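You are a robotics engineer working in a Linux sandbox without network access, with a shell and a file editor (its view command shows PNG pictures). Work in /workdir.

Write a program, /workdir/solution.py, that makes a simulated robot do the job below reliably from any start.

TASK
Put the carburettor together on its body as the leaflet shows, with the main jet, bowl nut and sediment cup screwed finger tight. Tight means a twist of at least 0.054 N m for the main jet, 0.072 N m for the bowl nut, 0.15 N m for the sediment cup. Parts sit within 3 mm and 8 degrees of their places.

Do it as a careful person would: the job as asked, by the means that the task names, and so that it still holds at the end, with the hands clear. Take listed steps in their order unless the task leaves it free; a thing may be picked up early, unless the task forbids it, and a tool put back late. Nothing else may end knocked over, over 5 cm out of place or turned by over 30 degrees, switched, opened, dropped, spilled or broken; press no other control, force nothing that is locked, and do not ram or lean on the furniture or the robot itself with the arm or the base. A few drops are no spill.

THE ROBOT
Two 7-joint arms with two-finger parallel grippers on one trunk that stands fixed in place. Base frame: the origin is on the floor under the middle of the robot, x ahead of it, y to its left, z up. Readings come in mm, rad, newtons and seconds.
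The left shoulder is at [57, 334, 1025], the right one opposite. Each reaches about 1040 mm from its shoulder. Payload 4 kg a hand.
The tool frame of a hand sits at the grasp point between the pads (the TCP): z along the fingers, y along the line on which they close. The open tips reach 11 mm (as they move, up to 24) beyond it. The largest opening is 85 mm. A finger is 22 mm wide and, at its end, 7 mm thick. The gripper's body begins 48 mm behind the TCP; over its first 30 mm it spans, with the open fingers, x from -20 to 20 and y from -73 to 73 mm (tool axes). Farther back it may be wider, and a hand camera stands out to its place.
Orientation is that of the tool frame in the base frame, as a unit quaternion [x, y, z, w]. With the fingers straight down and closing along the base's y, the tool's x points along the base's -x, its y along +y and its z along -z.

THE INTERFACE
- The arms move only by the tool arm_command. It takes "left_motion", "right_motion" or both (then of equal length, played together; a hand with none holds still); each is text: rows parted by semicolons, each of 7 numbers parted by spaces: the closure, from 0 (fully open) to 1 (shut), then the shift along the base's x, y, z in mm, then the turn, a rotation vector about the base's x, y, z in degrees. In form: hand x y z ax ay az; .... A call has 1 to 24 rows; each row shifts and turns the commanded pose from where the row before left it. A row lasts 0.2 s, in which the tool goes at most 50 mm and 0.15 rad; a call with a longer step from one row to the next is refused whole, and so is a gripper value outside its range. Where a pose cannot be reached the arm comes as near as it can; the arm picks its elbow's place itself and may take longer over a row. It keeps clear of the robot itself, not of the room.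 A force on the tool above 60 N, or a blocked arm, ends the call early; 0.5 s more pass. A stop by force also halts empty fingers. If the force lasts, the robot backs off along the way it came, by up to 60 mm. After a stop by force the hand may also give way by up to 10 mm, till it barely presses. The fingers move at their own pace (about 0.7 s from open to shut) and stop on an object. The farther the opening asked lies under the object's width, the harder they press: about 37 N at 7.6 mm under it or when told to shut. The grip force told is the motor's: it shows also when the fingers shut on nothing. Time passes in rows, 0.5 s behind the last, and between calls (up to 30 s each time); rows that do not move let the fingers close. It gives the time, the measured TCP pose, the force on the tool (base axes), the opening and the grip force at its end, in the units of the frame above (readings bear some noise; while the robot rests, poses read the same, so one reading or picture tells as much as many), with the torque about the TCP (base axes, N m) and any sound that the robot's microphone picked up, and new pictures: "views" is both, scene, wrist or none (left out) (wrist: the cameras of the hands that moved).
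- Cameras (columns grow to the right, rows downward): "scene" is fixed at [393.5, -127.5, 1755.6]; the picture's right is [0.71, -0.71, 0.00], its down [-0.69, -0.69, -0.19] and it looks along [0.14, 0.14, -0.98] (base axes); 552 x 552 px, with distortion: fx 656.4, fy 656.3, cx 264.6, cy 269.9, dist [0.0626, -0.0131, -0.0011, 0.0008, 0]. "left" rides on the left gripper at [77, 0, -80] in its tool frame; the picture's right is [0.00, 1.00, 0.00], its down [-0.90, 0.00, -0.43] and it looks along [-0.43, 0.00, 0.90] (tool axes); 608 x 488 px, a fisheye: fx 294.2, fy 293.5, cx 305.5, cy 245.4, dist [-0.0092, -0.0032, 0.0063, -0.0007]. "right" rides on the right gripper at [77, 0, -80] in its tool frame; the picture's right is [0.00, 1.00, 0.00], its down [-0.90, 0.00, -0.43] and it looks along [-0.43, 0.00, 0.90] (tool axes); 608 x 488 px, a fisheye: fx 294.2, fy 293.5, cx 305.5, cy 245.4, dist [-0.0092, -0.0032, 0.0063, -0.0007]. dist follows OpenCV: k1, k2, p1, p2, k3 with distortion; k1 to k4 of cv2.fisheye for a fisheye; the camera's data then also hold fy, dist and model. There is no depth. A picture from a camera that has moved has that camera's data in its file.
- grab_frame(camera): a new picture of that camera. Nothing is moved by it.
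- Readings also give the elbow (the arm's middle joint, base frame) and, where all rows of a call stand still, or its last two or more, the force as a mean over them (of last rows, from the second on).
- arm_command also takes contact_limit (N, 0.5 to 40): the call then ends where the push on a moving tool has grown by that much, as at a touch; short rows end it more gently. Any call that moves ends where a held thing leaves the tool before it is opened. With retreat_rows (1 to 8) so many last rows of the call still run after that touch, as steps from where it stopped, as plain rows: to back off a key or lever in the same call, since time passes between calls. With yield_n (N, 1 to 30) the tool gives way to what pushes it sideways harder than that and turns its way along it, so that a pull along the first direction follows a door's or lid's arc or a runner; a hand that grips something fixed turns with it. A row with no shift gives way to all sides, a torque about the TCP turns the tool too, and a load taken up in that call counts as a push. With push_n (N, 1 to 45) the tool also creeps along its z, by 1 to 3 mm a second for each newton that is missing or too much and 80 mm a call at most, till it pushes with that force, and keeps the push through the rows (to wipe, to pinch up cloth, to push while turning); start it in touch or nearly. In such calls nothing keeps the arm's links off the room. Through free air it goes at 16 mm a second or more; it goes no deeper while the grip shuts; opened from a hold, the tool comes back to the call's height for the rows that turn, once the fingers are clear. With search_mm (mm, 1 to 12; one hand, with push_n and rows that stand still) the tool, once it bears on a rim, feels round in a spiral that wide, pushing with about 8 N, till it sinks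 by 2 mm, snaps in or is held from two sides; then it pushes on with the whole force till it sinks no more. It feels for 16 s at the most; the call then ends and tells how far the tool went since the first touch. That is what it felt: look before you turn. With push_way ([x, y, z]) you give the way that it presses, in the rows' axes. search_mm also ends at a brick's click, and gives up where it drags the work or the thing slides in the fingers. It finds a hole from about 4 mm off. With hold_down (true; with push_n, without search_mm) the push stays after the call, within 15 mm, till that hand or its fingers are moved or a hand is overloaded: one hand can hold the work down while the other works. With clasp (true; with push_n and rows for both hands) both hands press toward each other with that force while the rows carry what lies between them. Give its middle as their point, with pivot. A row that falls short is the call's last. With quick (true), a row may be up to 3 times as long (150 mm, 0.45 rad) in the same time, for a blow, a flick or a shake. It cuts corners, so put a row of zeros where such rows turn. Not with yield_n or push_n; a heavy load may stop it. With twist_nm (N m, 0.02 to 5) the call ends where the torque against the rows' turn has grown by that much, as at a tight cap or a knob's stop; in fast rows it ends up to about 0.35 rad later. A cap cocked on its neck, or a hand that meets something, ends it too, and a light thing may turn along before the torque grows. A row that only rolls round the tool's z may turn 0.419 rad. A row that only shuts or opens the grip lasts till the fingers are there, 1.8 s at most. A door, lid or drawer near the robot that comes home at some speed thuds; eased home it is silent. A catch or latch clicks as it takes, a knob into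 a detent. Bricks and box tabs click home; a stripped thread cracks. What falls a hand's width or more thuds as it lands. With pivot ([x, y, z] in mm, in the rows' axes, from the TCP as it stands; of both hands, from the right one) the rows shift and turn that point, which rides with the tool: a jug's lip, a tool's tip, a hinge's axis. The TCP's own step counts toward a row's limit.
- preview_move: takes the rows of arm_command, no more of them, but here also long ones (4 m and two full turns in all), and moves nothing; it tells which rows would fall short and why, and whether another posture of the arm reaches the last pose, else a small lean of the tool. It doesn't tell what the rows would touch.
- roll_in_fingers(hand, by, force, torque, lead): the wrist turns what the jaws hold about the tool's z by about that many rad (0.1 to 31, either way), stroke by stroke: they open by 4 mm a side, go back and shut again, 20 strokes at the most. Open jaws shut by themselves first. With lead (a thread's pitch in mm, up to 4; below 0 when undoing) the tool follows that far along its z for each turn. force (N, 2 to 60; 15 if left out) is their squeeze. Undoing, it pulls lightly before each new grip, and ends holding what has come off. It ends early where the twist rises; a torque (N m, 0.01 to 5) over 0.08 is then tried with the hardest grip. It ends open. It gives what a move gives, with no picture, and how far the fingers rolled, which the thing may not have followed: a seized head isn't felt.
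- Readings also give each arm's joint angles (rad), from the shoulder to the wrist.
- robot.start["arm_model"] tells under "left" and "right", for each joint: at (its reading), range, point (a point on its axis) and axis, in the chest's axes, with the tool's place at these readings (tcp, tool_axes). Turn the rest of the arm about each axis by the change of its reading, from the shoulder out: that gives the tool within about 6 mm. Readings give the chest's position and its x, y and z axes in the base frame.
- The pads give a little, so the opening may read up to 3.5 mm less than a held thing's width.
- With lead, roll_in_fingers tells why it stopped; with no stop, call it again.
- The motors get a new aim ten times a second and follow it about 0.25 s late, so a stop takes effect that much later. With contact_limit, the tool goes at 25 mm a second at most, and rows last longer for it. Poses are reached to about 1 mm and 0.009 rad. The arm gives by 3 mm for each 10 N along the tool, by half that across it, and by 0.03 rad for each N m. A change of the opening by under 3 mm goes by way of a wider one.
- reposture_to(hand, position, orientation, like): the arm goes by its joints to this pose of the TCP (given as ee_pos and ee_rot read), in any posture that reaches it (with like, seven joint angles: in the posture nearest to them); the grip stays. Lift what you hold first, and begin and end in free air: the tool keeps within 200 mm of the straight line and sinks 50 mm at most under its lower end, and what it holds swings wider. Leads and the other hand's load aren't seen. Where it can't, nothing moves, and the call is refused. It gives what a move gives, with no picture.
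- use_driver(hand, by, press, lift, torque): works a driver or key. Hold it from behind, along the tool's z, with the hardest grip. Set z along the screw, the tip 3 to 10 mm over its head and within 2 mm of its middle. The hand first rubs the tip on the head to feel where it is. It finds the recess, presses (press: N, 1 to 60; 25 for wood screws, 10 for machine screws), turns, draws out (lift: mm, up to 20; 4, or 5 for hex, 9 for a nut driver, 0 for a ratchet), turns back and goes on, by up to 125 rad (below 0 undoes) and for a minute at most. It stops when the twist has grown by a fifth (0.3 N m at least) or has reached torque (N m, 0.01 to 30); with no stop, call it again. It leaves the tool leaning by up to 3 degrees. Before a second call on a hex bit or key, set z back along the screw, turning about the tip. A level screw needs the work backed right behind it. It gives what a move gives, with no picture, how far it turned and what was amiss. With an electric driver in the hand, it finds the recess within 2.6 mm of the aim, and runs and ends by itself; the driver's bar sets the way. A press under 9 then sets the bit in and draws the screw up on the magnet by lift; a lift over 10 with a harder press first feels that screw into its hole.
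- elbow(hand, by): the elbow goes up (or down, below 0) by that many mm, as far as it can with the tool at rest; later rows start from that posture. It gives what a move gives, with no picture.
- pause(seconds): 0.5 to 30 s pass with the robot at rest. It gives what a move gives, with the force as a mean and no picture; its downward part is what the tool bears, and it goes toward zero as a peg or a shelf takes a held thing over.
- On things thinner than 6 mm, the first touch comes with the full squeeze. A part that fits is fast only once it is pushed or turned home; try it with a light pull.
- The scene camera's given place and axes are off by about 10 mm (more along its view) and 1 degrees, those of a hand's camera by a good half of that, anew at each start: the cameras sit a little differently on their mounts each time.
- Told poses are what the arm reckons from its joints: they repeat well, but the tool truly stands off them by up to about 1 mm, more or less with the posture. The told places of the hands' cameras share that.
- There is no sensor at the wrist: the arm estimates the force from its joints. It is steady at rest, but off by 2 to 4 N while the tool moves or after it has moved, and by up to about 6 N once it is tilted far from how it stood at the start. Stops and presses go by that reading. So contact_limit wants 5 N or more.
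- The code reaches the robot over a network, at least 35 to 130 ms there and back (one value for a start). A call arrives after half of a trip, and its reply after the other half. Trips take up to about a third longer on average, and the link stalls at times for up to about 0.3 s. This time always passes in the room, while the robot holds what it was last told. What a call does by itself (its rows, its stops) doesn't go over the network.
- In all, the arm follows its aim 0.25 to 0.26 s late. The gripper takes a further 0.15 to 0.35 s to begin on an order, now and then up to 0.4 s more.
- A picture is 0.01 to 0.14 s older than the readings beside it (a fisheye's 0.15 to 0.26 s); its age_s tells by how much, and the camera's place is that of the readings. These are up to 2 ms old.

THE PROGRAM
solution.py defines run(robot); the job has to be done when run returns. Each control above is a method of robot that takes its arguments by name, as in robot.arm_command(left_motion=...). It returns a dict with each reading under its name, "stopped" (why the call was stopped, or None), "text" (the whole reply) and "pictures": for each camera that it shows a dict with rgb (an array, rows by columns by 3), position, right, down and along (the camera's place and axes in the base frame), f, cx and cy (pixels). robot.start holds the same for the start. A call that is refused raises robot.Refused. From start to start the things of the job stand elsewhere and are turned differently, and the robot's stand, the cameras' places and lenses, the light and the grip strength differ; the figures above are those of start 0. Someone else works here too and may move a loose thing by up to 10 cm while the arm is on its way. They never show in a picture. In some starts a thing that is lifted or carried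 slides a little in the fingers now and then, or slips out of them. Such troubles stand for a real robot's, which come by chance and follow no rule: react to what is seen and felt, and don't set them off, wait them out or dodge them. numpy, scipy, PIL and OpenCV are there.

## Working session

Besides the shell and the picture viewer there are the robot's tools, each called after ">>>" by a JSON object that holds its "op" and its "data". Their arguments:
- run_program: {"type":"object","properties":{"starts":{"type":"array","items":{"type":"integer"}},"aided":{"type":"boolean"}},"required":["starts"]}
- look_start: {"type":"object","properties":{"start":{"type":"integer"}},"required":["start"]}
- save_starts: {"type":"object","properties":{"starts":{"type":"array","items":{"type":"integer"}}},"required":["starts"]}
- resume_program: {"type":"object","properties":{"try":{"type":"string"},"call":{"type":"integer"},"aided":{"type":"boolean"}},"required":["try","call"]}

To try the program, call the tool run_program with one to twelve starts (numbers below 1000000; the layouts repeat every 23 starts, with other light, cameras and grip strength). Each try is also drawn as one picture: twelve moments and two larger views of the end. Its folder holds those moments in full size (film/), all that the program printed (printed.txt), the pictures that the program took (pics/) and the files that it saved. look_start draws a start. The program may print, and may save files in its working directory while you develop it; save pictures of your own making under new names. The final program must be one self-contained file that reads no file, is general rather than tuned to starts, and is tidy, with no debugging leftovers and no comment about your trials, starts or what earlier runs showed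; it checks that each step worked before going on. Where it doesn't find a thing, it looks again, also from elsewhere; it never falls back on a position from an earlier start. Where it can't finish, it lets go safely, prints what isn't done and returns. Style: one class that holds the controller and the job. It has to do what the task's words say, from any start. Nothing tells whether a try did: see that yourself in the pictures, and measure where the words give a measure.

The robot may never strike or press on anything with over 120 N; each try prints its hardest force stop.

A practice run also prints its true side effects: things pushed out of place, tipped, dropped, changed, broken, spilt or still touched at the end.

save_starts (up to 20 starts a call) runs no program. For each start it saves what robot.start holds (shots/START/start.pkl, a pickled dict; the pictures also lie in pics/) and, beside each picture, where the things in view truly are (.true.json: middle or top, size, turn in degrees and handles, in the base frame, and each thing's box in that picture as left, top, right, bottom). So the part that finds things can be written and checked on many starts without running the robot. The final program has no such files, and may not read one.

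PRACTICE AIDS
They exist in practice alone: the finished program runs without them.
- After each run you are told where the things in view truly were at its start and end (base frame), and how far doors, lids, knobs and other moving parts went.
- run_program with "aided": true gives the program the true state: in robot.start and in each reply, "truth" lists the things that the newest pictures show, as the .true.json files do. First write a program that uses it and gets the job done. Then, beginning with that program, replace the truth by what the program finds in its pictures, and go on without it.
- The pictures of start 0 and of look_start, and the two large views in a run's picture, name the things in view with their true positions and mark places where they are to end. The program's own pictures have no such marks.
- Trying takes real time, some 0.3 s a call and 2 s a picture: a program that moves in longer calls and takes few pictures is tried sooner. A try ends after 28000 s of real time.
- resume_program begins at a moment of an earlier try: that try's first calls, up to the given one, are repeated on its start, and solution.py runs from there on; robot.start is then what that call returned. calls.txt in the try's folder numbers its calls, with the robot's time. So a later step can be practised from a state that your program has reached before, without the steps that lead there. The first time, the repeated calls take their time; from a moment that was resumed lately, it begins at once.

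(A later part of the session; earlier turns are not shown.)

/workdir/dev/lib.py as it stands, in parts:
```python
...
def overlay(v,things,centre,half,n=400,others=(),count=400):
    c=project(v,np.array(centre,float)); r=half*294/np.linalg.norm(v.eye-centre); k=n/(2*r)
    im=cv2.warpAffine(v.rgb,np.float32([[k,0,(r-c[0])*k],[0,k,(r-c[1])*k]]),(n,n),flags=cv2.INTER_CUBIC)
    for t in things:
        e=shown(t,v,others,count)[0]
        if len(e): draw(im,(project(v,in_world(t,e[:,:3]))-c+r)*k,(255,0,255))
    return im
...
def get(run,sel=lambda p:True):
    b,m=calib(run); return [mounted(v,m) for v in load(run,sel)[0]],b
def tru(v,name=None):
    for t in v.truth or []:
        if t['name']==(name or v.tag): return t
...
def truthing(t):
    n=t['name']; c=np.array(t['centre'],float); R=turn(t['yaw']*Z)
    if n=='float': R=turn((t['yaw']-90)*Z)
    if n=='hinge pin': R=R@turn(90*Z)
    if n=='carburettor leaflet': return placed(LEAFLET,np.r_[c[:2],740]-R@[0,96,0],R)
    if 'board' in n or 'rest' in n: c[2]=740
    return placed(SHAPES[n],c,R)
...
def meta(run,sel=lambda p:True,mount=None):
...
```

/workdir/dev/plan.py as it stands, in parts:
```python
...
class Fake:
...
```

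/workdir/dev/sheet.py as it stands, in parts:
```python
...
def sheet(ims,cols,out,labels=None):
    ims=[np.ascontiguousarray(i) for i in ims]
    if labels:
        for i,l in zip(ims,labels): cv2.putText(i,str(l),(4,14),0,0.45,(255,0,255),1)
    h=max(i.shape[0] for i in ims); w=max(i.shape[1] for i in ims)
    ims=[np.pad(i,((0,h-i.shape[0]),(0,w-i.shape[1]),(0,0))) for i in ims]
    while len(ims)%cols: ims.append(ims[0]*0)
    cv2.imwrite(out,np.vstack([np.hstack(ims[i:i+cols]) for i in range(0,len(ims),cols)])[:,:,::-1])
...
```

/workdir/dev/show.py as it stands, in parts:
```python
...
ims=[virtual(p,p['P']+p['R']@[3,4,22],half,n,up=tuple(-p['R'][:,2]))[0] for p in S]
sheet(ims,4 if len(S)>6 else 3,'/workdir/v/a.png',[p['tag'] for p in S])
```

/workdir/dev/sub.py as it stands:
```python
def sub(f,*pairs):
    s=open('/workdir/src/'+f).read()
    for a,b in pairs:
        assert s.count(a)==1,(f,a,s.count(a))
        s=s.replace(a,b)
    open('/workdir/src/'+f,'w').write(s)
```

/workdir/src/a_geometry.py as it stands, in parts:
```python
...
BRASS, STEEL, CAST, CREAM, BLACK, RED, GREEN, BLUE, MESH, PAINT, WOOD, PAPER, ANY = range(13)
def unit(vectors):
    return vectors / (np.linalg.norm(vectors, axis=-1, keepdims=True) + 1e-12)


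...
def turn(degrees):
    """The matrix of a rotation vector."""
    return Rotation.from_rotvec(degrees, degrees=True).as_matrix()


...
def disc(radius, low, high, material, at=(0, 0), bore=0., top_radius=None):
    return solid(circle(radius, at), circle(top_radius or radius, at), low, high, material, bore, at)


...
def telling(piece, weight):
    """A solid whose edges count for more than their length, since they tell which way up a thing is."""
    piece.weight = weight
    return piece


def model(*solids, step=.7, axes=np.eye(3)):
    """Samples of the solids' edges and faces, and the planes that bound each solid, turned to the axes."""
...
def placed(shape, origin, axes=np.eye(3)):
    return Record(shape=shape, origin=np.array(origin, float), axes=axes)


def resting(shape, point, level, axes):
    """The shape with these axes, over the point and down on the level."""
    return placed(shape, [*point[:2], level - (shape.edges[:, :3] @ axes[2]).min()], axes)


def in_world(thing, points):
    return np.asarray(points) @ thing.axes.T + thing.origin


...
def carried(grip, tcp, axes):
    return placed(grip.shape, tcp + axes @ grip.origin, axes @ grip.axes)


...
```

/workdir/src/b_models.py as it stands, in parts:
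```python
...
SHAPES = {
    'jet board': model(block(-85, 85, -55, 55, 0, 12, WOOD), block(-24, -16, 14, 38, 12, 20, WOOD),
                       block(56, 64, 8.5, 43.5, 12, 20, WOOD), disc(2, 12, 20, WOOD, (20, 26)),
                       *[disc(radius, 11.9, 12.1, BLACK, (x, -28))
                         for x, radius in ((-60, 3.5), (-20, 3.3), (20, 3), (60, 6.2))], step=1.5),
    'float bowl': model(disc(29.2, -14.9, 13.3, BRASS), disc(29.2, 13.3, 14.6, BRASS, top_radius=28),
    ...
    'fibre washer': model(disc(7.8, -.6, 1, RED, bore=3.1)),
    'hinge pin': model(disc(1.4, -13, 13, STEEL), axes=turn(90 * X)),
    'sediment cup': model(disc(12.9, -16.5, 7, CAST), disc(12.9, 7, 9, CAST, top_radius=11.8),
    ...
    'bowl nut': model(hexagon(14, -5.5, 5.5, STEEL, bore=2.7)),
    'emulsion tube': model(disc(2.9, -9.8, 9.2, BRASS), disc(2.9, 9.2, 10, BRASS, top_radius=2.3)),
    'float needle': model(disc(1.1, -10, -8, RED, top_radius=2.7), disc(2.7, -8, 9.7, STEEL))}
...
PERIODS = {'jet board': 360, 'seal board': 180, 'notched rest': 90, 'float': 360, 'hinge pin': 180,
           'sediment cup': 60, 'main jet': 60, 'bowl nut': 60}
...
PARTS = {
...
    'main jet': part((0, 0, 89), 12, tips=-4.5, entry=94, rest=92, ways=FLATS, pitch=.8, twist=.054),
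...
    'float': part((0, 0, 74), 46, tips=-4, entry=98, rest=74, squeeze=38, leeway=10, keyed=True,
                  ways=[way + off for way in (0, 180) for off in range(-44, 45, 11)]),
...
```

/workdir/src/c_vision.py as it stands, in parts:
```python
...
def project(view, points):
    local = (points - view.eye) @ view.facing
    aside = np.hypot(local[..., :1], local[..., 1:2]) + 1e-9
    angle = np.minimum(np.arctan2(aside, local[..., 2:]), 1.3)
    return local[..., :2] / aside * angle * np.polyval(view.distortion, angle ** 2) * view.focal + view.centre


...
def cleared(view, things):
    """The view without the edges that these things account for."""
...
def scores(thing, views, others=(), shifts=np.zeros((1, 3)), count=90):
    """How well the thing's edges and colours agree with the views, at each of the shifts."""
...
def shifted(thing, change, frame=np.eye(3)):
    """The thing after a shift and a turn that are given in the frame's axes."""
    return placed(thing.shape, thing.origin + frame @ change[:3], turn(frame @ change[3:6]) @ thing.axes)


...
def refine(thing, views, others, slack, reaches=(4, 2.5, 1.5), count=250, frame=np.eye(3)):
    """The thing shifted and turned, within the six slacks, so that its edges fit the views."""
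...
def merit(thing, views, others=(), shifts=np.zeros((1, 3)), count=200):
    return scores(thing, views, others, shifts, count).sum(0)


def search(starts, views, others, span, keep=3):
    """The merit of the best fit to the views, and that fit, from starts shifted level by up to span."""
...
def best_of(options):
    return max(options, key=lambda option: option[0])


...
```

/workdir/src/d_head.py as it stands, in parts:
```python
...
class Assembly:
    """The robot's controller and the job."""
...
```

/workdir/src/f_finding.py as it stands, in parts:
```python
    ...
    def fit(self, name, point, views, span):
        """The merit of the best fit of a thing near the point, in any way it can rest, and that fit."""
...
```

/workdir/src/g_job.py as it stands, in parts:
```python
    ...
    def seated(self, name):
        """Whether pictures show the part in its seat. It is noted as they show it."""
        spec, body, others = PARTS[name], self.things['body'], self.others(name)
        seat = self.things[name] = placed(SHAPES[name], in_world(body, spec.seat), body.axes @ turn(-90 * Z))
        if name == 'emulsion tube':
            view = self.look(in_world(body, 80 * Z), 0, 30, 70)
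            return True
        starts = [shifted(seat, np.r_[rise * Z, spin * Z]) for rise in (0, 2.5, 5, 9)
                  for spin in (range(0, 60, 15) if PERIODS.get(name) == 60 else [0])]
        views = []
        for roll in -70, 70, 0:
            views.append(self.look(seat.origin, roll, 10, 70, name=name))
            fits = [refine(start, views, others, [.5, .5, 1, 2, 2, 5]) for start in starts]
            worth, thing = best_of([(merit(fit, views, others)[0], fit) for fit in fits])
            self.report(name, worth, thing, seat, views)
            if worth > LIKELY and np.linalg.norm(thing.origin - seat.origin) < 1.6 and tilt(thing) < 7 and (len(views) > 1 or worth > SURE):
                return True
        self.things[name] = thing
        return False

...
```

```bash
cd /workdir && awk '/see_grip/{c++} c==1' runs/030_start4/log.txt | head -12 | cut -c1-220; cd dev; cat > t1.py <<'E'
from lib import *
ims=[]
V=meta('030_start4',lambda p:p['part']=='emulsion tube')
for v in V:
    t=v.p['truth']['emulsion tube']; c=np.array(t['centre'],float)
    if 'seated' in v.p['stack']: c[2]+=12
    if np.linalg.norm(v.eye-c)<200: ims.append(overlay(v,[],c,15,200)); cv2.putText(ims[-1],'%d'%t['tilt'],(2,14),0,.5,(255,0,255))
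V=meta('030_start13',lambda p:p['part']=='emulsion tube' and 'seated' in p['stack'])
ims+=[overlay(v,[],in_world(v.things['body'],[0,0,76]),15,200) for v in V]
for run in '030_start4','030_start13':
  for v in meta(run,lambda p:p['part']=='hinge pin' and 'seated' in p['stack']):
    b=v.things['body']; t=placed(SHAPES['hinge pin'],in_world(b,PARTS['hinge pin'].seat),b.axes@turn(-90*Z))
    ims+=[overlay(v,[],t.origin,22,200),overlay(v,[t],t.origin,22,200,[b],60)]
sheet(ims,9,'/workdir/v/a.png')
E
python3 t1.py && echo ok
```

```text
= see_grip [ 0.18 -0.04 25.77] [-13.5   0. ] merit 0.19 emulsion tube at [ 242.47 -244.87  774.96] tilt 1 | err [-0.5  0.1 -0. ] true tilt 1
> set_down
   #71 136 arm_c 12  [ 289.4 -191.8  799.4] [-14.3 -14.5] F [ 0.7 -0.4 -0.6] Tz -0.07 g 0.0 28.9 stopped in row 7 (right hand): the held thing left the tool; the commanded pose is now the measured one
emulsion tube: it slipped out of the fingers
> recover
   #72 138 arm_c 1  [ 289.1 -191.9  799.3] [-14.3 -14.5] F [-0.3  0.8 -0.3] Tz -0.02 g 4.1 0.1 
   #73 139 arm_c 5  [ 296.4 -193.6  828.7] [-14.3 -14.4] F [ 0.3 -0.1 -1.1] Tz -0.01 g 4.1 0.0 
> locate emulsion tube
   #74 141 arm_c 1  [ 296.6 -193.4  828.3] [-14.3 -14.5] F [-0.3 -0.6 -1.2] Tz 0.03 g 59.9 0.0 
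   #75 142 arm_c 4  [ 283.3 -190.2  820.2] [-12.7   0. ] F [1.1 0.8 1. ] Tz 0.04 g 59.9 0.1 
   #76 143 pause 1  [ 283.3 -190.   820.2] [-12.7   0. ] F [1.2 0.1 0.4] Tz 0.0 g 59.9 0.1 
   #78 147 arm_c 14  [ 283.8 -190.5  820.2] [77.1  0.1] F [ 0.4  0.5 -0.6] Tz -0.08 g 59.9 0.0 
ok
```

View /workdir/v/a.png

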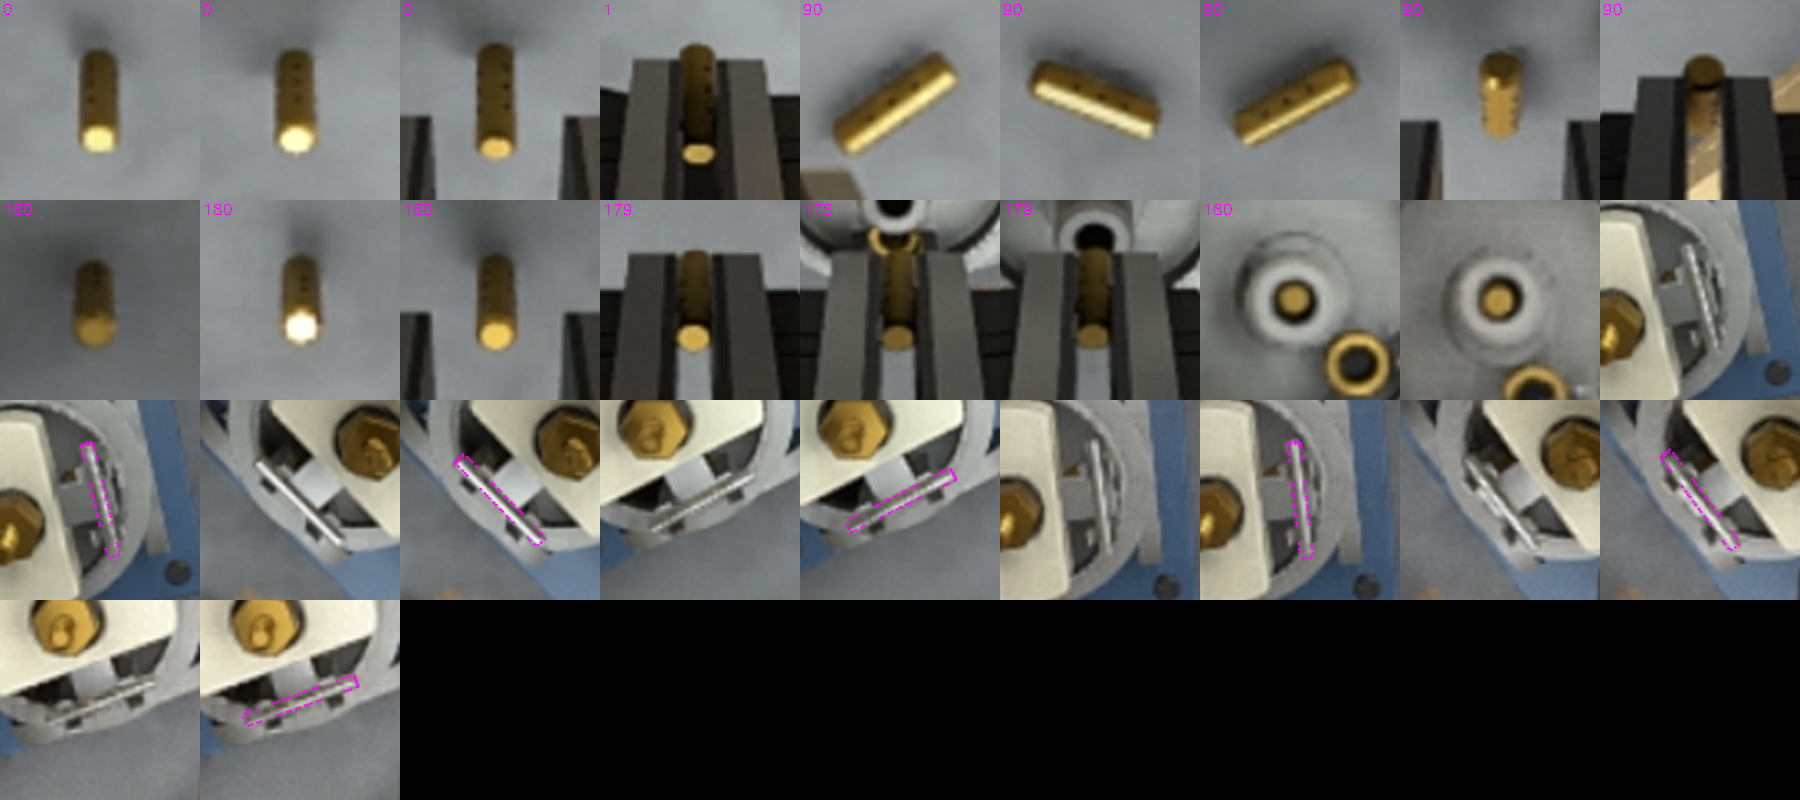

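```bash
cd /workdir/dev; cat > t1.py <<'E'
from lib import *
ims=[]
def strip(v,t):
    "picture of the plane through the part's axis that faces the camera; part's +z to the right"
    a=t.axes[:,2]; s=unit(np.cross(a,v.eye-t.origin)); u=np.arange(-13,13,.05); w=np.arange(-4.5,4.5,.05)
    G=t.origin+u[None,:,None]*a+w[:,None,None]*s
    im=cv2.remap(v.rgb,project(v,G).astype(np.float32),None,cv2.INTER_CUBIC)
    for x in -10,-5,0,5,10: im[:12,int((x+13)*20)]=(255,0,255)
    return im
V=meta('030_start4',lambda p:p['part']=='emulsion tube' and p['truth']['emulsion tube']['tilt']==90 and 'look_closely' in p['stack'])
t=[v.things['emulsion tube'] for v in V if 'emulsion tube' in v.things][-1]; print(t.axes[:,2],V[-1].p['truth']['emulsion tube'])
ims+=[strip(v,t) for v in V[1:]]
for run in '028_start11','028_start9':
    V,b=get(run,lambda p:p['tag']=='emulsion tube'); T=tru(V[0]); print(T)
    w,t=search([resting(SHAPES['emulsion tube'],T['centre'],b.origin[2],turn(w*Z)@turn(T['tilt']*Y)) for w in range(0,360,10)],V,[b],6,5); print(t.axes[:,2])
    ims+=[strip(v,t) for v in V[:3]]
sheet(ims,3,'/workdir/v/a.png')
E
python3 t1.py && echo ok; ls /workdir/v | head -30
```

```text
[-0.45  0.89  0.  ] {'name': 'emulsion tube', 'centre': [251.0, -253.0, 743.0], 'size': [6.0, 6.0, 20.0], 'yaw': -153.0, 'tilt': 90, 'foot_top_z': [739.0, 747.0]}
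{'name': 'emulsion tube', 'centre': [334.0, -376.0, 743.0], 'size': [6.0, 6.0, 20.0], 'yaw': -166.0, 'tilt': 90, 'foot_top_z': [739.0, 747.0]}
[-0.25  0.97  0.  ]
{'name': 'emulsion tube', 'centre': [522.0, -84.0, 749.0], 'size': [6.0, 6.0, 20.0], 'yaw': -129.0, 'tilt': 39, 'foot_top_z': [739.0, 760.0]}
[ 0.09 -0.57  0.82]
ok
a.png
a0.png
a1.png
b.png
c.png
s0.png
sc0.png
sc1.png
sc2.png
sc3.png
```

View /workdir/v/a.png

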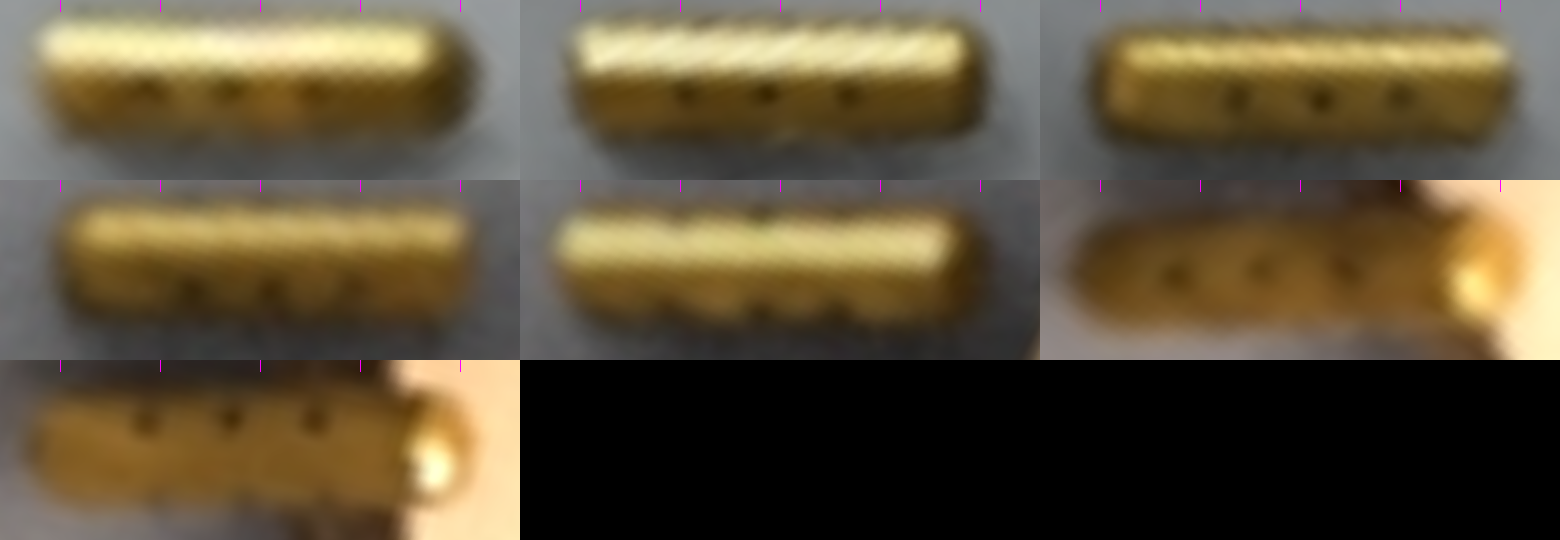

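```bash
cd /workdir/dev; python3 - <<'E'
from sub import sub
sub('b_models.py',("""    'hinge pin': model(disc(1.4, -13, 13, STEEL), axes=turn(90 * X)),""","""    'hinge pin': model(disc(1.4, -12.9, 12.9, STEEL), *[telling(disc(1.4, z, z + .1, STEEL), 3) for z in (-13, 12.9)],
                       axes=turn(90 * X)),"""),
("model(disc(2.9, -9.8, 9.2, BRASS), disc(2.9, 9.2, 10, BRASS, top_radius=2.3))","model(disc(2.9, -9.8, 9.4, BRASS), disc(2.9, 9.4, 10, BRASS, top_radius=2.4))"))
sub('a_geometry.py',("since they tell which way up a thing is.","since they tell the most."))
E
cat > t1.py <<'E'
from lib import *
from plan import Fake
names=list(PARTS)
for run in '029_start18','030_start4','030_start13':
  V=meta(run,lambda p:p['part'] in PARTS); print(run)
  o=[]
  for v in V:
    if 'see_grip' in v.p['stack'] and v.p['held']:
        n=v.p['held']; T=v.p['truth'][n]; e=carried(placed(SHAPES[n],*v.p['grip']),v.p['P'],v.p['R']); others=list(v.things.values()); R=v.p['R']
        if np.linalg.norm(e.origin-T['centre'])>2.5: e.origin=np.array(T['centre'],float)
        t=refine(e,[v],others,[1,.2,.1,.3,1.5,1],frame=R); c=[cleared(v,others)]
        S=[refine(shifted(e,np.r_[0,0,a,0,p,0],R),[v],others,[1,.2,2,.3,5,1],count=120,frame=R) for a in range(-6,13,3) for p in(-15,0,15)]
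        S=[x for x in S if np.linalg.norm(x.origin-t.origin)>1.5]
        o.append('%s %.2f/%.2f'%(n[-4:],merit(t,[v],others)[0],max(merit(x,[v],others)[0] for x in S)))
  print('  hand',' | '.join(o))
  for i,n in enumerate(names[1:6],1):
    for lab,m in ('in',n),('empty',names[i-1]):
        W=[v for v in V if v.p['part']==m and 'seated' in v.p['stack']][:3]
        if not W: continue
        b=W[0].things['body']; others=[t for k,t in W[0].things.items() if k!=n]; seat=placed(SHAPES[n],in_world(b,PARTS[n].seat),b.axes@turn(-90*Z)); r=[]
        C=[cleared(v,others) for v in W]
        for rise in 0,3,6:
            F=[refine(shifted(seat,np.r_[rise*Z,sp*Z]),W,others,[.5,.5,.5,2,2,5]) for sp in (range(0,60,15) if PERIODS.get(n)==60 else [0])]
            w,t=best_of([(merit(f,W,others)[0],f) for f in F]); r.append('%.2f(c%.2f col%.2f z%.1f)'%(w,merit(t,C,others)[0],scores(t,W,others)[1,0],t.origin[2]-seat.origin[2]))
        print('  ',n,lab,len(W),*r)
  s=Assembly(Fake(4)); W=[v for v in V if v.p['part']=='hinge pin' and 'look_closely' in v.p['stack']]; o=[]
  for a,b in zip(W[::2],W[1::2]):
    s.things=dict(b.things); s.table=s.things['body'].origin[2]; s.handled=set()
    if 'hinge pin' not in s.things: continue
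    w,t=s.fit('hinge pin',s.things['hinge pin'].origin,[a,b],10); o.append('%.2f off %.0f'%(w,np.linalg.norm(t.origin-b.p['truth']['hinge pin']['centre'])))
  print('  pin fits',o)
E
python3 t1.py
```

```text
029_start18
  hand 
   main jet in 2 0.28(c0.12 col0.06 z0.3) 0.27(c0.11 col0.05 z2.3) 0.20(c0.08 col0.04 z5.5)
   float needle in 2 0.28(c0.05 col0.00 z0.1) 0.27(c0.04 col0.02 z2.7) 0.19(c0.03 col0.01 z6.1)
   float needle empty 2 -0.07(c-0.13 col-0.14 z0.0) -0.08(c-0.14 col-0.15 z2.9) -0.12(c-0.13 col-0.14 z6.0)
   float in 2 0.53(c0.28 col0.15 z0.2) 0.54(c0.28 col0.15 z1.5) 0.38(c0.23 col0.14 z5.1)
   float empty 2 0.09(c-0.02 col-0.04 z-0.1) 0.10(c-0.03 col-0.04 z3.3) 0.11(c-0.03 col-0.04 z6.2)
   hinge pin in 2 0.25(c0.15 col0.11 z0.2) 0.24(c0.15 col0.11 z2.8) 0.23(c0.14 col0.10 z5.8)
   hinge pin empty 2 0.05(c0.08 col0.08 z-0.0) 0.04(c0.09 col0.08 z2.8) 0.07(c0.08 col0.06 z5.7)
   bowl seal in 2 0.57(c0.33 col0.12 z0.2) 0.58(c0.28 col0.12 z1.9) 0.49(c0.12 col0.03 z6.3)
   bowl seal empty 2 0.11(c-0.05 col-0.08 z-0.1) 0.15(c-0.05 col-0.08 z3.4) 0.16(c-0.06 col-0.08 z5.5)
  pin fits ['0.26 off 1']
030_start4
  hand 
   main jet in 2 0.27(c0.12 col0.06 z0.3) 0.27(c0.11 col0.06 z2.6) 0.19(c0.08 col0.05 z5.5)
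   main jet empty 1 0.20(c-0.01 col-0.02 z-0.1) 0.15(c-0.03 col-0.02 z3.0) 0.13(c-0.04 col-0.02 z6.0)
   float needle in 2 0.24(c0.06 col0.06 z-0.2) 0.21(c0.03 col0.03 z2.8) 0.15(c0.02 col0.03 z5.9)
   float needle empty 2 -0.01(c-0.11 col-0.12 z0.1) -0.05(c-0.11 col-0.12 z2.9) -0.08(c-0.11 col-0.11 z6.0)
   float in 1 0.56(c0.31 col0.15 z-0.2) 0.54(c0.29 col0.15 z2.5) 0.44(c0.26 col0.15 z5.8)
   float empty 2 0.14(c-0.02 col-0.02 z-0.0) 0.12(c-0.01 col-0.02 z2.9) 0.15(c-0.02 col-0.02 z6.5)
   hinge pin in 3 0.21(c0.14 col0.11 z-0.0) 0.21(c0.14 col0.10 z3.5) 0.22(c0.14 col0.10 z5.7)
   hinge pin empty 1 0.05(c0.06 col0.07 z0.1) 0.04(c0.06 col0.06 z3.1) 0.04(c0.05 col0.06 z6.0)
   bowl seal empty 3 0.14(c-0.05 col-0.08 z0.1) 0.16(c-0.06 col-0.09 z3.5) 0.17(c-0.07 col-0.09 z5.7)
  pin fits ['0.24 off 1', '0.00 off 89', '0.11 off 46', '0.22 off 48', '0.13 off 360', '0.12 off 368']
030_start13
  hand 
   main jet in 2 0.28(c0.12 col0.06 z0.1) 0.26(c0.12 col0.07 z2.7) 0.22(c0.09 col0.06 z5.8)
   main jet empty 1 0.24(c0.00 col-0.01 z-0.1) 0.15(c-0.02 col-0.02 z3.0) 0.13(c-0.02 col-0.03 z6.0)
   float needle in 2 0.23(c0.06 col0.03 z-0.1) 0.18(c0.03 col0.01 z2.9) 0.14(c0.02 col0.04 z5.9)
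   float needle empty 2 -0.06(c-0.13 col-0.14 z0.1) -0.10(c-0.13 col-0.14 z2.8) -0.11(c-0.13 col-0.13 z6.0)
   float in 1 0.57(c0.27 col0.15 z0.1) 0.56(c0.27 col0.15 z2.6) 0.51(c0.27 col0.15 z5.8)
   float empty 2 0.14(c-0.02 col-0.02 z-0.2) 0.09(c-0.02 col-0.03 z3.0) 0.10(c-0.02 col-0.03 z6.0)
   hinge pin in 3 0.17(c0.14 col0.10 z-0.0) 0.20(c0.14 col0.10 z3.0) 0.20(c0.13 col0.10 z5.8)
   hinge pin empty 1 0.03(c0.07 col0.07 z0.2) 0.03(c0.06 col0.06 z3.1) 0.06(c0.06 col0.06 z6.0)
   bowl seal empty 3 0.09(c-0.07 col-0.09 z-0.1) 0.13(c-0.08 col-0.10 z3.2) 0.13(c-0.08 col-0.10 z5.9)
  pin fits ['0.26 off 2', '0.32 off 2', '0.13 off 21', '-1.17 off 80', '0.23 off 103', '0.22 off 65', '0.18 off 65']
```

```bash
cd /workdir && wc -l src/*.py && cat build.sh && cat src/a_geometry.py src/b_models.py
```

```text
  196 src/a_geometry.py
  132 src/b_models.py
  278 src/c_vision.py
   42 src/d_head.py
  190 src/e_motion.py
  203 src/f_finding.py
  304 src/g_job.py
 1345 total
#!/bin/bash
# build.sh [resume-run part-name] ; STOP=part ; FINAL=1
cd /workdir; cat src/[a-g]_*.py > solution.py
[ -n "$FINAL" ] && exit
R=None; [ -n "$1" ] && R="'/workdir/runs/$1/ck_${2// /_}.pkl'" && grep "CHECKPOINT $2 [0-9]" runs/$1/log.txt
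echo "RESUME=$R; STOP='$STOP'" >> solution.py; cat dev/harness.py >> solution.py; [ -n "$EXTRA" ] && cat $EXTRA >> solution.py; python3 -m py_compile solution.py
"""Puts a float carburettor together with the right hand and its camera.

Every thing on the table is a model of simple prisms. The models are found in the pictures by
their edges and colours, and they also tell where the hand has room. Lengths are in mm and
angles in degrees. A model's z axis points up as it sits in the finished carburettor.
"""
from types import SimpleNamespace as Record

import cv2
import numpy as np
from scipy.spatial import KDTree
from scipy.spatial.transform import Rotation

X, Y, Z = np.eye(3)
# Materials. ANY is for solids that only stand for the room something takes.
BRASS, STEEL, CAST, CREAM, BLACK, RED, GREEN, BLUE, MESH, PAINT, WOOD, PAPER, ANY = range(13)


def unit(vectors):
    return vectors / (np.linalg.norm(vectors, axis=-1, keepdims=True) + 1e-12)


def wrap(angle):
    return (angle + 180) % 360 - 180


def bearing(vector):
    return np.degrees(np.arctan2(vector[1], vector[0]))


def turn(degrees):
    """The matrix of a rotation vector."""
    return Rotation.from_rotvec(degrees, degrees=True).as_matrix()


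def turn_between(start, end):
    return Rotation.from_matrix(end @ start.T).as_rotvec(degrees=True)


def tilt(thing):
    """The angle between a thing's z axis and the upright."""
    return np.degrees(np.arccos(thing.axes[2, 2].clip(-1, 1)))


def hand_axes(heading, lean):
    """Tool axes: the camera is on the heading's side, and the fingers lean toward it."""
    return turn(heading * Z) @ turn(-lean * Y) @ np.diag([1., -1., -1.])


def heading_and_lean(axes):
    """The inverse of hand_axes."""
    forward = unit(np.cross(Z, axes[:, 1]))
    return bearing(forward), np.degrees(np.arctan2(forward @ axes[:, 2], -axes[2, 2]))


def grid(*spans, step):
    """Offsets that reach so far to both sides along each axis."""
    ticks = [np.arange(-(span // step), span // step + 1) * step for span in spans]
    return np.stack(np.meshgrid(*ticks), -1).reshape(-1, len(spans))


def solid(foot, head, low, high, material, bore=0., middle=(0, 0)):
    """The solid between two level convex outlines, with an upright round bore at its middle."""
    return Record(material=material, bore=bore, middle=np.array(middle, float), weight=float(material != ANY),
                  bottom=np.c_[foot, np.full(len(foot), low)],
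                  top=np.c_[head, np.full(len(head), high)])


def circle(radius, at=(0, 0), sides=36):
    angles = (np.arange(sides) + .5) * 2 * np.pi / sides
    return radius * np.c_[np.cos(angles), np.sin(angles)] + at


def oblong(left, right, front, back):
    return np.array([[left, front], [right, front], [right, back], [left, back]], float)


def disc(radius, low, high, material, at=(0, 0), bore=0., top_radius=None):
    return solid(circle(radius, at), circle(top_radius or radius, at), low, high, material, bore, at)


def hexagon(across, low, high, material, bore=0.):
    outline = circle(across / np.sqrt(3), sides=6)
    return solid(outline, outline, low, high, material, bore)


def block(left, right, front, back, low, high, material):
    outline = oblong(left, right, front, back)
    return solid(outline, outline, low, high, material, middle=outline.mean(0))


def telling(piece, weight):
    """A solid whose edges count for more than their length, since they tell the most."""
    piece.weight = weight
    return piece


def model(*solids, step=.7, axes=np.eye(3)):
    """Samples of the solids' edges and faces, and the planes that bound each solid, turned to the axes."""
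    edges, faces, hulls = [], [], []

    def shares(length):
        count = max(1, round(length / step))
        return (np.arange(count)[:, None] + .5) / count

    def add_edge(start, end, one, other):
        length = np.linalg.norm(end - start)
        along = shares(length)
        weight = length / len(along) * piece.weight
        edges.extend([*point, *(end - start) / length, *one, *other, weight]
                     for point in start + along * (end - start))

    def add_face(a, b, c, d, normal, material):
        width = np.linalg.norm(b - a + c - d) / 2
        height = np.linalg.norm(d - a + c - b) / 2
        u, v = shares(width / 2), shares(height / 2)[:, None]
        points = ((1 - v) * (a + u * (b - a)) + v * (d + u * (c - d))).reshape(-1, 3)
        faces.extend([*point, *normal, material, width * height / len(points)] for point in points)

    for piece in solids:
        bottom, top, sides = piece.bottom, piece.top, len(piece.top)
        normals = unit(np.cross(np.roll(bottom, -1, 0) - bottom, top - bottom))
        if piece.bore < .6 * np.linalg.norm(top[0, :2] - piece.middle):
            reaches = np.r_[(normals * top).sum(1), top[0, 2], -bottom[0, 2]]
            hulls.append((np.vstack([normals, Z, -Z]) @ axes.T, reaches))
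        for i in range(sides):
            add_face(bottom[i - 1], bottom[i], top[i], top[i - 1], normals[i - 1], piece.material)
            add_edge(bottom[i], top[i], normals[i - 1], normals[i])
        for rim, facing in (top, Z), (bottom, -Z):
            centre = np.r_[piece.middle, rim[0, 2]]
            inner = centre + piece.bore * unit(rim - centre)
            for i in range(sides):
                add_edge(rim[i - 1], rim[i], normals[i - 1], facing)
                add_face(rim[i - 1], rim[i], inner[i], inner[i - 1], facing, piece.material)
            mouth = np.c_[circle(piece.bore, piece.middle), np.full(36, rim[0, 2])]
            for i in range(36 if piece.bore else 0):
                add_edge(mouth[i - 1], mouth[i], facing, unit(centre - mouth[i]))
    edges, faces = np.array(edges), np.array(faces)
    edges[:, :12] = edges[:, :12] @ np.kron(np.eye(4), axes.T)
    faces[:, :6] = faces[:, :6] @ np.kron(np.eye(2), axes.T)
    points = np.vstack([edges[:, :3], faces[:, :3]])
    points = points[np.unique((points / step).round(), axis=0, return_index=True)[1]]
    return Record(edges=edges, faces=faces, hulls=hulls, points=points, radius=np.linalg.norm(points, axis=1).max())


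def placed(shape, origin, axes=np.eye(3)):
    return Record(shape=shape, origin=np.array(origin, float), axes=axes)


def resting(shape, point, level, axes):
    """The shape with these axes, over the point and down on the level."""
    return placed(shape, [*point[:2], level - (shape.edges[:, :3] @ axes[2]).min()], axes)


def in_world(thing, points):
    return np.asarray(points) @ thing.axes.T + thing.origin


def in_thing(thing, points):
    return (np.asarray(points) - thing.origin) @ thing.axes


def sunk(thing, others):
    """The share of a thing that lies well inside the others."""
    points = in_world(thing, thing.shape.points[::3])
    inside = np.zeros(len(points), bool)
    for other in others:
        for normals, reaches in other.shape.hulls:
            inside |= (in_thing(other, points) @ normals.T < reaches - 1.5).all(1)
    return inside.mean()


def grip_on(thing, tcp, axes):
    """The thing as it lies in the axes of a hand at this pose."""
    return placed(thing.shape, (thing.origin - tcp) @ axes, axes.T @ thing.axes)


def carried(grip, tcp, axes):
    return placed(grip.shape, tcp + axes @ grip.origin, axes @ grip.axes)


def holding(grip, origin, axes):
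    """The pose of the hand that holds a thing at this origin and with these axes."""
    axes = axes @ grip.axes.T
    return origin - axes @ grip.origin, axes


def paced(steps, pace):
    """The same way in rows of at most pace mm and 8 degrees that set off and end gently."""
    effort = np.maximum(np.linalg.norm(steps[:, :3], axis=1) / pace,
                        np.linalg.norm(steps[:, 3:], axis=1) / 8) + 1e-6
    rows = np.r_[.4, np.ones(int(effort.sum()) + 1), .4]
    marks = np.r_[0, np.cumsum(rows)] * effort.sum() / rows.sum()
    sums = np.vstack([np.zeros(6), np.cumsum(steps, 0)])
    way = [np.interp(marks, np.r_[0, np.cumsum(effort)], column) for column in sums.T]
    return np.diff(np.transpose(way), axis=0)


SEAT, BOSS = (0, -15.5), (68, 0)
BODY = model(
    block(-59.3, 94.3, -44.3, 47.3, 0, 6, PAINT),
    *[disc(4.6, 6, 7, STEEL, (x, y)) for x in (-50, 85) for y in (-35, 38)],
    block(-35, 35, 33.4, 38.6, 6, 52.5, PAINT),
    block(-29, 29, -33, 33, 12, 47, ANY),
    block(30, 55, -7, 7, 41, 54, ANY),
    disc(32, 54.3, 60, CAST),
    disc(26.4, 60, 66, CAST, bore=24),
    disc(6.9, 60, 79, CAST),
    disc(6.9, 79, 80, CAST, bore=3.25, top_radius=6),
    disc(5.2, 60, 65, BRASS, SEAT, bore=3),
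    block(-8.8, -5.5, -23.1, -16, 60, 83, CAST),
    block(5.5, 8.8, -23.1, -16, 60, 83, CAST),
    disc(14.9, 41, 60, CAST, BOSS),
    disc(9, 60, 68, CAST, BOSS, bore=6.35),
    block(65, 71, -35, -15, 45, 51, ANY),
    step=1.5)
PLATE = model(block(-59.3, 94.3, -44.3, 47.3, 0, 6, PAINT), step=4)
LEAFLET = model(solid(oblong(-210, 210, 0, 193), oblong(-210, 210, 134, 136), 0, 265, PAPER, middle=(0, 135)), step=5)
FLOAT_OUTLINE = np.array([turn(angle * Z)[:2, 0] * 22.8 for angle in np.linspace(61, 299, 25)])
# The loose things, the most telling first.
SHAPES = {
    'jet board': model(block(-85, 85, -55, 55, 0, 12, WOOD), block(-24, -16, 14, 38, 12, 20, WOOD),
                       block(56, 64, 8.5, 43.5, 12, 20, WOOD), disc(2, 12, 20, WOOD, (20, 26)),
                       *[disc(radius, 11.9, 12.1, BLACK, (x, -28))
                         for x, radius in ((-60, 3.5), (-20, 3.3), (20, 3), (60, 6.2))], step=1.5),
    'float bowl': model(disc(29.2, -14.9, 13.3, BRASS), disc(29.2, 13.3, 14.6, BRASS, top_radius=28),
                        disc(27, -15, -14.9, BRASS), telling(disc(2.8, 14.6, 14.7, BRASS), 9), step=1),
    'seal board': model(block(-42, 42, -42, 42, 0, 10, WOOD), block(-20, -12, -34, 34, 10, 18, WOOD),
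                        block(12, 20, -34, 34, 10, 18, WOOD), step=1.5),
    'notched rest': model(block(-16, 16, -16, 16, 0, 4.6, WOOD), block(-6, 6, -6, 6, 4.6, 13.8, WOOD)),
    'float': model(solid(FLOAT_OUTLINE, FLOAT_OUTLINE, -7.8, 7.8, CREAM, bore=7.7),
                   telling(block(11, 23.2, -4.8, 4.8, 1.3, 2.2, STEEL), 5), step=1),
    'bowl seal': model(disc(29.6, -.4, .4, BLACK, bore=26.7), step=1),
    'cup seal': model(disc(13.5, -.8, 1, GREEN, bore=9.9)),
    'fibre washer': model(disc(7.8, -.6, 1, RED, bore=3.1)),
    'hinge pin': model(disc(1.4, -12.9, 12.9, STEEL), *[telling(disc(1.4, z, z + .1, STEEL), 3) for z in (-13, 12.9)],
                       axes=turn(90 * X)),
    'sediment cup': model(disc(12.9, -16.5, 7, CAST), disc(12.9, 7, 9, CAST, top_radius=11.8),
                          hexagon(15.4, 9, 16.5, CAST)),
    'main jet': model(disc(2.6, -14, -9, BRASS), hexagon(11.7, -9, 1, BRASS), disc(2.3, 1, 13.8, BRASS)),
    'fuel strainer': model(disc(5.9, -11, -9, BLUE), disc(5.9, -9, -1, MESH), disc(5.9, -1, 1, BLUE),
                           disc(5.9, 1, 9, MESH), disc(5.9, 9, 11, BLUE)),
    'bowl nut': model(hexagon(14, -5.5, 5.5, STEEL, bore=2.7)),
    'emulsion tube': model(disc(2.9, -9.8, 9.4, BRASS), disc(2.9, 9.4, 10, BRASS, top_radius=2.4)),
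    'float needle': model(disc(1.1, -10, -8, RED, top_radius=2.7), disc(2.7, -8, 9.7, STEEL))}
# The turn about z after which a thing that is not round looks the same again.
PERIODS = {'jet board': 360, 'seal board': 180, 'notched rest': 90, 'float': 360, 'hinge pin': 180,
           'sediment cup': 60, 'main jet': 60, 'bowl nut': 60}
# By how much the parts may have fallen over; by less than 60 they lean on something.
FALLS = {'float bowl': (180, 90, 20), 'float': (180, -90, 20), 'bowl seal': (12,), 'sediment cup': (180, 90, 45),
         'main jet': (107, 80, 45), 'fuel strainer': (90, 45), 'bowl nut': (90, 45), 'emulsion tube': (90, 40),
         'float needle': (90, 40)}
# The thin parts are laid out on holders, where they are looked for first.
HOLDERS = {'bowl seal': ('seal board', (0, 0, 19)), 'cup seal': ('jet board', (60, 26, 21)),
           'fibre washer': ('jet board', (-20, 26, 21)), 'hinge pin': ('notched rest', (0, 0, 15))}


def part(seat, width, tips, entry, rest=None, floor=None, squeeze=0, ahead=0, aside=0,
         ways=range(0, 360, 10), leeway=3, within=.4, keyed=False, pitch=0, twist=0):
    """How a part is held and put in. Heights are those of its middle, in the body's axes.

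    seat: where it ends. entry: just clear of what it goes into. rest: where it comes to bear.
    floor: for a part that is let fall, the lowest that the fingertips may go instead.
    width, squeeze: its width in the grip and the opening asked. ways: headings to take it from.
    tips: the fingertips' height on it. ahead, aside: its place between the pads.
    leeway: how much more than it must the hand may lean as it puts the part in.
    within: how exactly it is brought over its seat.
    keyed: its x axis must end toward the body's front. pitch, twist: of its thread, and when it is tight.
    """
    return Record(**locals())


FLATS = range(30, 360, 60)
# The parts in the leaflet's order.
PARTS = {
    'emulsion tube': part((0, 0, 64), 5.9, tips=2, entry=90, floor=82, within=.25),
    'main jet': part((0, 0, 89), 12, tips=-4.5, entry=94, rest=92, ways=FLATS, pitch=.8, twist=.054),
    'float needle': part((*SEAT, 64), 5.5, tips=4.5, entry=78.2, floor=83.7, ahead=4, within=.2),
    'float': part((0, 0, 74), 46, tips=-4, entry=98, rest=74, squeeze=38, leeway=10, keyed=True,
                  ways=[way + off for way in (0, 180) for off in range(-44, 45, 11)]),
    'hinge pin': part((0, -19.7, 79), 26, tips=-4, entry=84.5, rest=79, ahead=5, ways=(0, 180), keyed=True),
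    'bowl seal': part((0, 0, 61), 4.5, tips=-3.2, entry=86, floor=83, aside=26.95, leeway=20),
    'float bowl': part((0, 0, 77), 58.5, tips=-5, entry=98, rest=77, squeeze=50, leeway=10),
    'fibre washer': part((0, 0, 93), 16, tips=-2.5, entry=104, rest=94.5, leeway=20),
    'bowl nut': part((0, 0, 100), 14, tips=-3, entry=108.5, rest=104.5, ways=FLATS, pitch=.8, twist=.072),
    'fuel strainer': part((*BOSS, 71), 12, tips=2, entry=79, rest=71, leeway=8),
    'cup seal': part((*BOSS, 61), 27, tips=-3, entry=69, rest=63, squeeze=23, leeway=20),
    'sediment cup': part((*BOSS, 78.8), 25.8, tips=-6.5, entry=98.5, rest=82.5, pitch=1.25, twist=.15)}


def fingertip(gap):
    """How far the fingertips reach beyond the TCP at this opening."""
    return np.sqrt(57.15 ** 2 - (gap / 2 - 5.4) ** 2) - 32.95


def hand_boxes(gap):
    """The low and high corners of boxes that enclose the +y half of the hand, in tool axes."""
    inner, tip = gap / 2, fingertip(gap)
    boxes = np.array([[-11, inner, tip - 38, 11, inner + 7.5, tip],
                      [-9, inner, tip - 45, 9, inner + 14, tip - 9],
                      [-15, inner, -60, 15, inner + 33, tip - 41],
                      [-20, 0, -80, 20, 73, -42],
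                      [-42, 0, -140, 42, 50, -78],
                      [0, 0, -125, 105, 30, -65],
                      [-50, 0, -360, 50, 50, -140]])
    return boxes[:, :3], boxes[:, 3:]


# How much more room each of these boxes is given than the fingers' ends.
MARGINS = np.array([0, 0, 2, 4, 4, 4, 4])


# For each material: log(red / green), log(blue / green) and log(green), then the spread of each.
COLOURS = np.array([[.15, -.55, -.2, .09, .2, .6],
                    [.02, -.03, -.1, .06, .08, .8],
                    [.01, -.03, -.1, .03, .04, .6],
                    [.02, -.12, .5, .04, .06, .35],
                    [.0, -.03, -1.1, .13, .18, .4],
                    [.62, -.2, -.35, .2, .13, .4],
                    [-.35, -.38, -.1, .18, .12, .4],
                    [-.27, .38, -.35, .15, .16, .65],
                    [-.1, .14, -.05, .13, .17, .55],
                    [-.21, .21, -.35, .07, .06, .45],
                    [.17, -.31, .25, .045, .07, .4],
                    [.01, -.03, .55, .05, .06, .25]], np.float32)
TABLE_COLOUR = np.array([0, 0, -.22, .04, .05, .17], np.float32)
FAINT, COLOUR_WEIGHT, DOUBT = .025, .2, .02
MIDDLE = np.array([304, 244])
```

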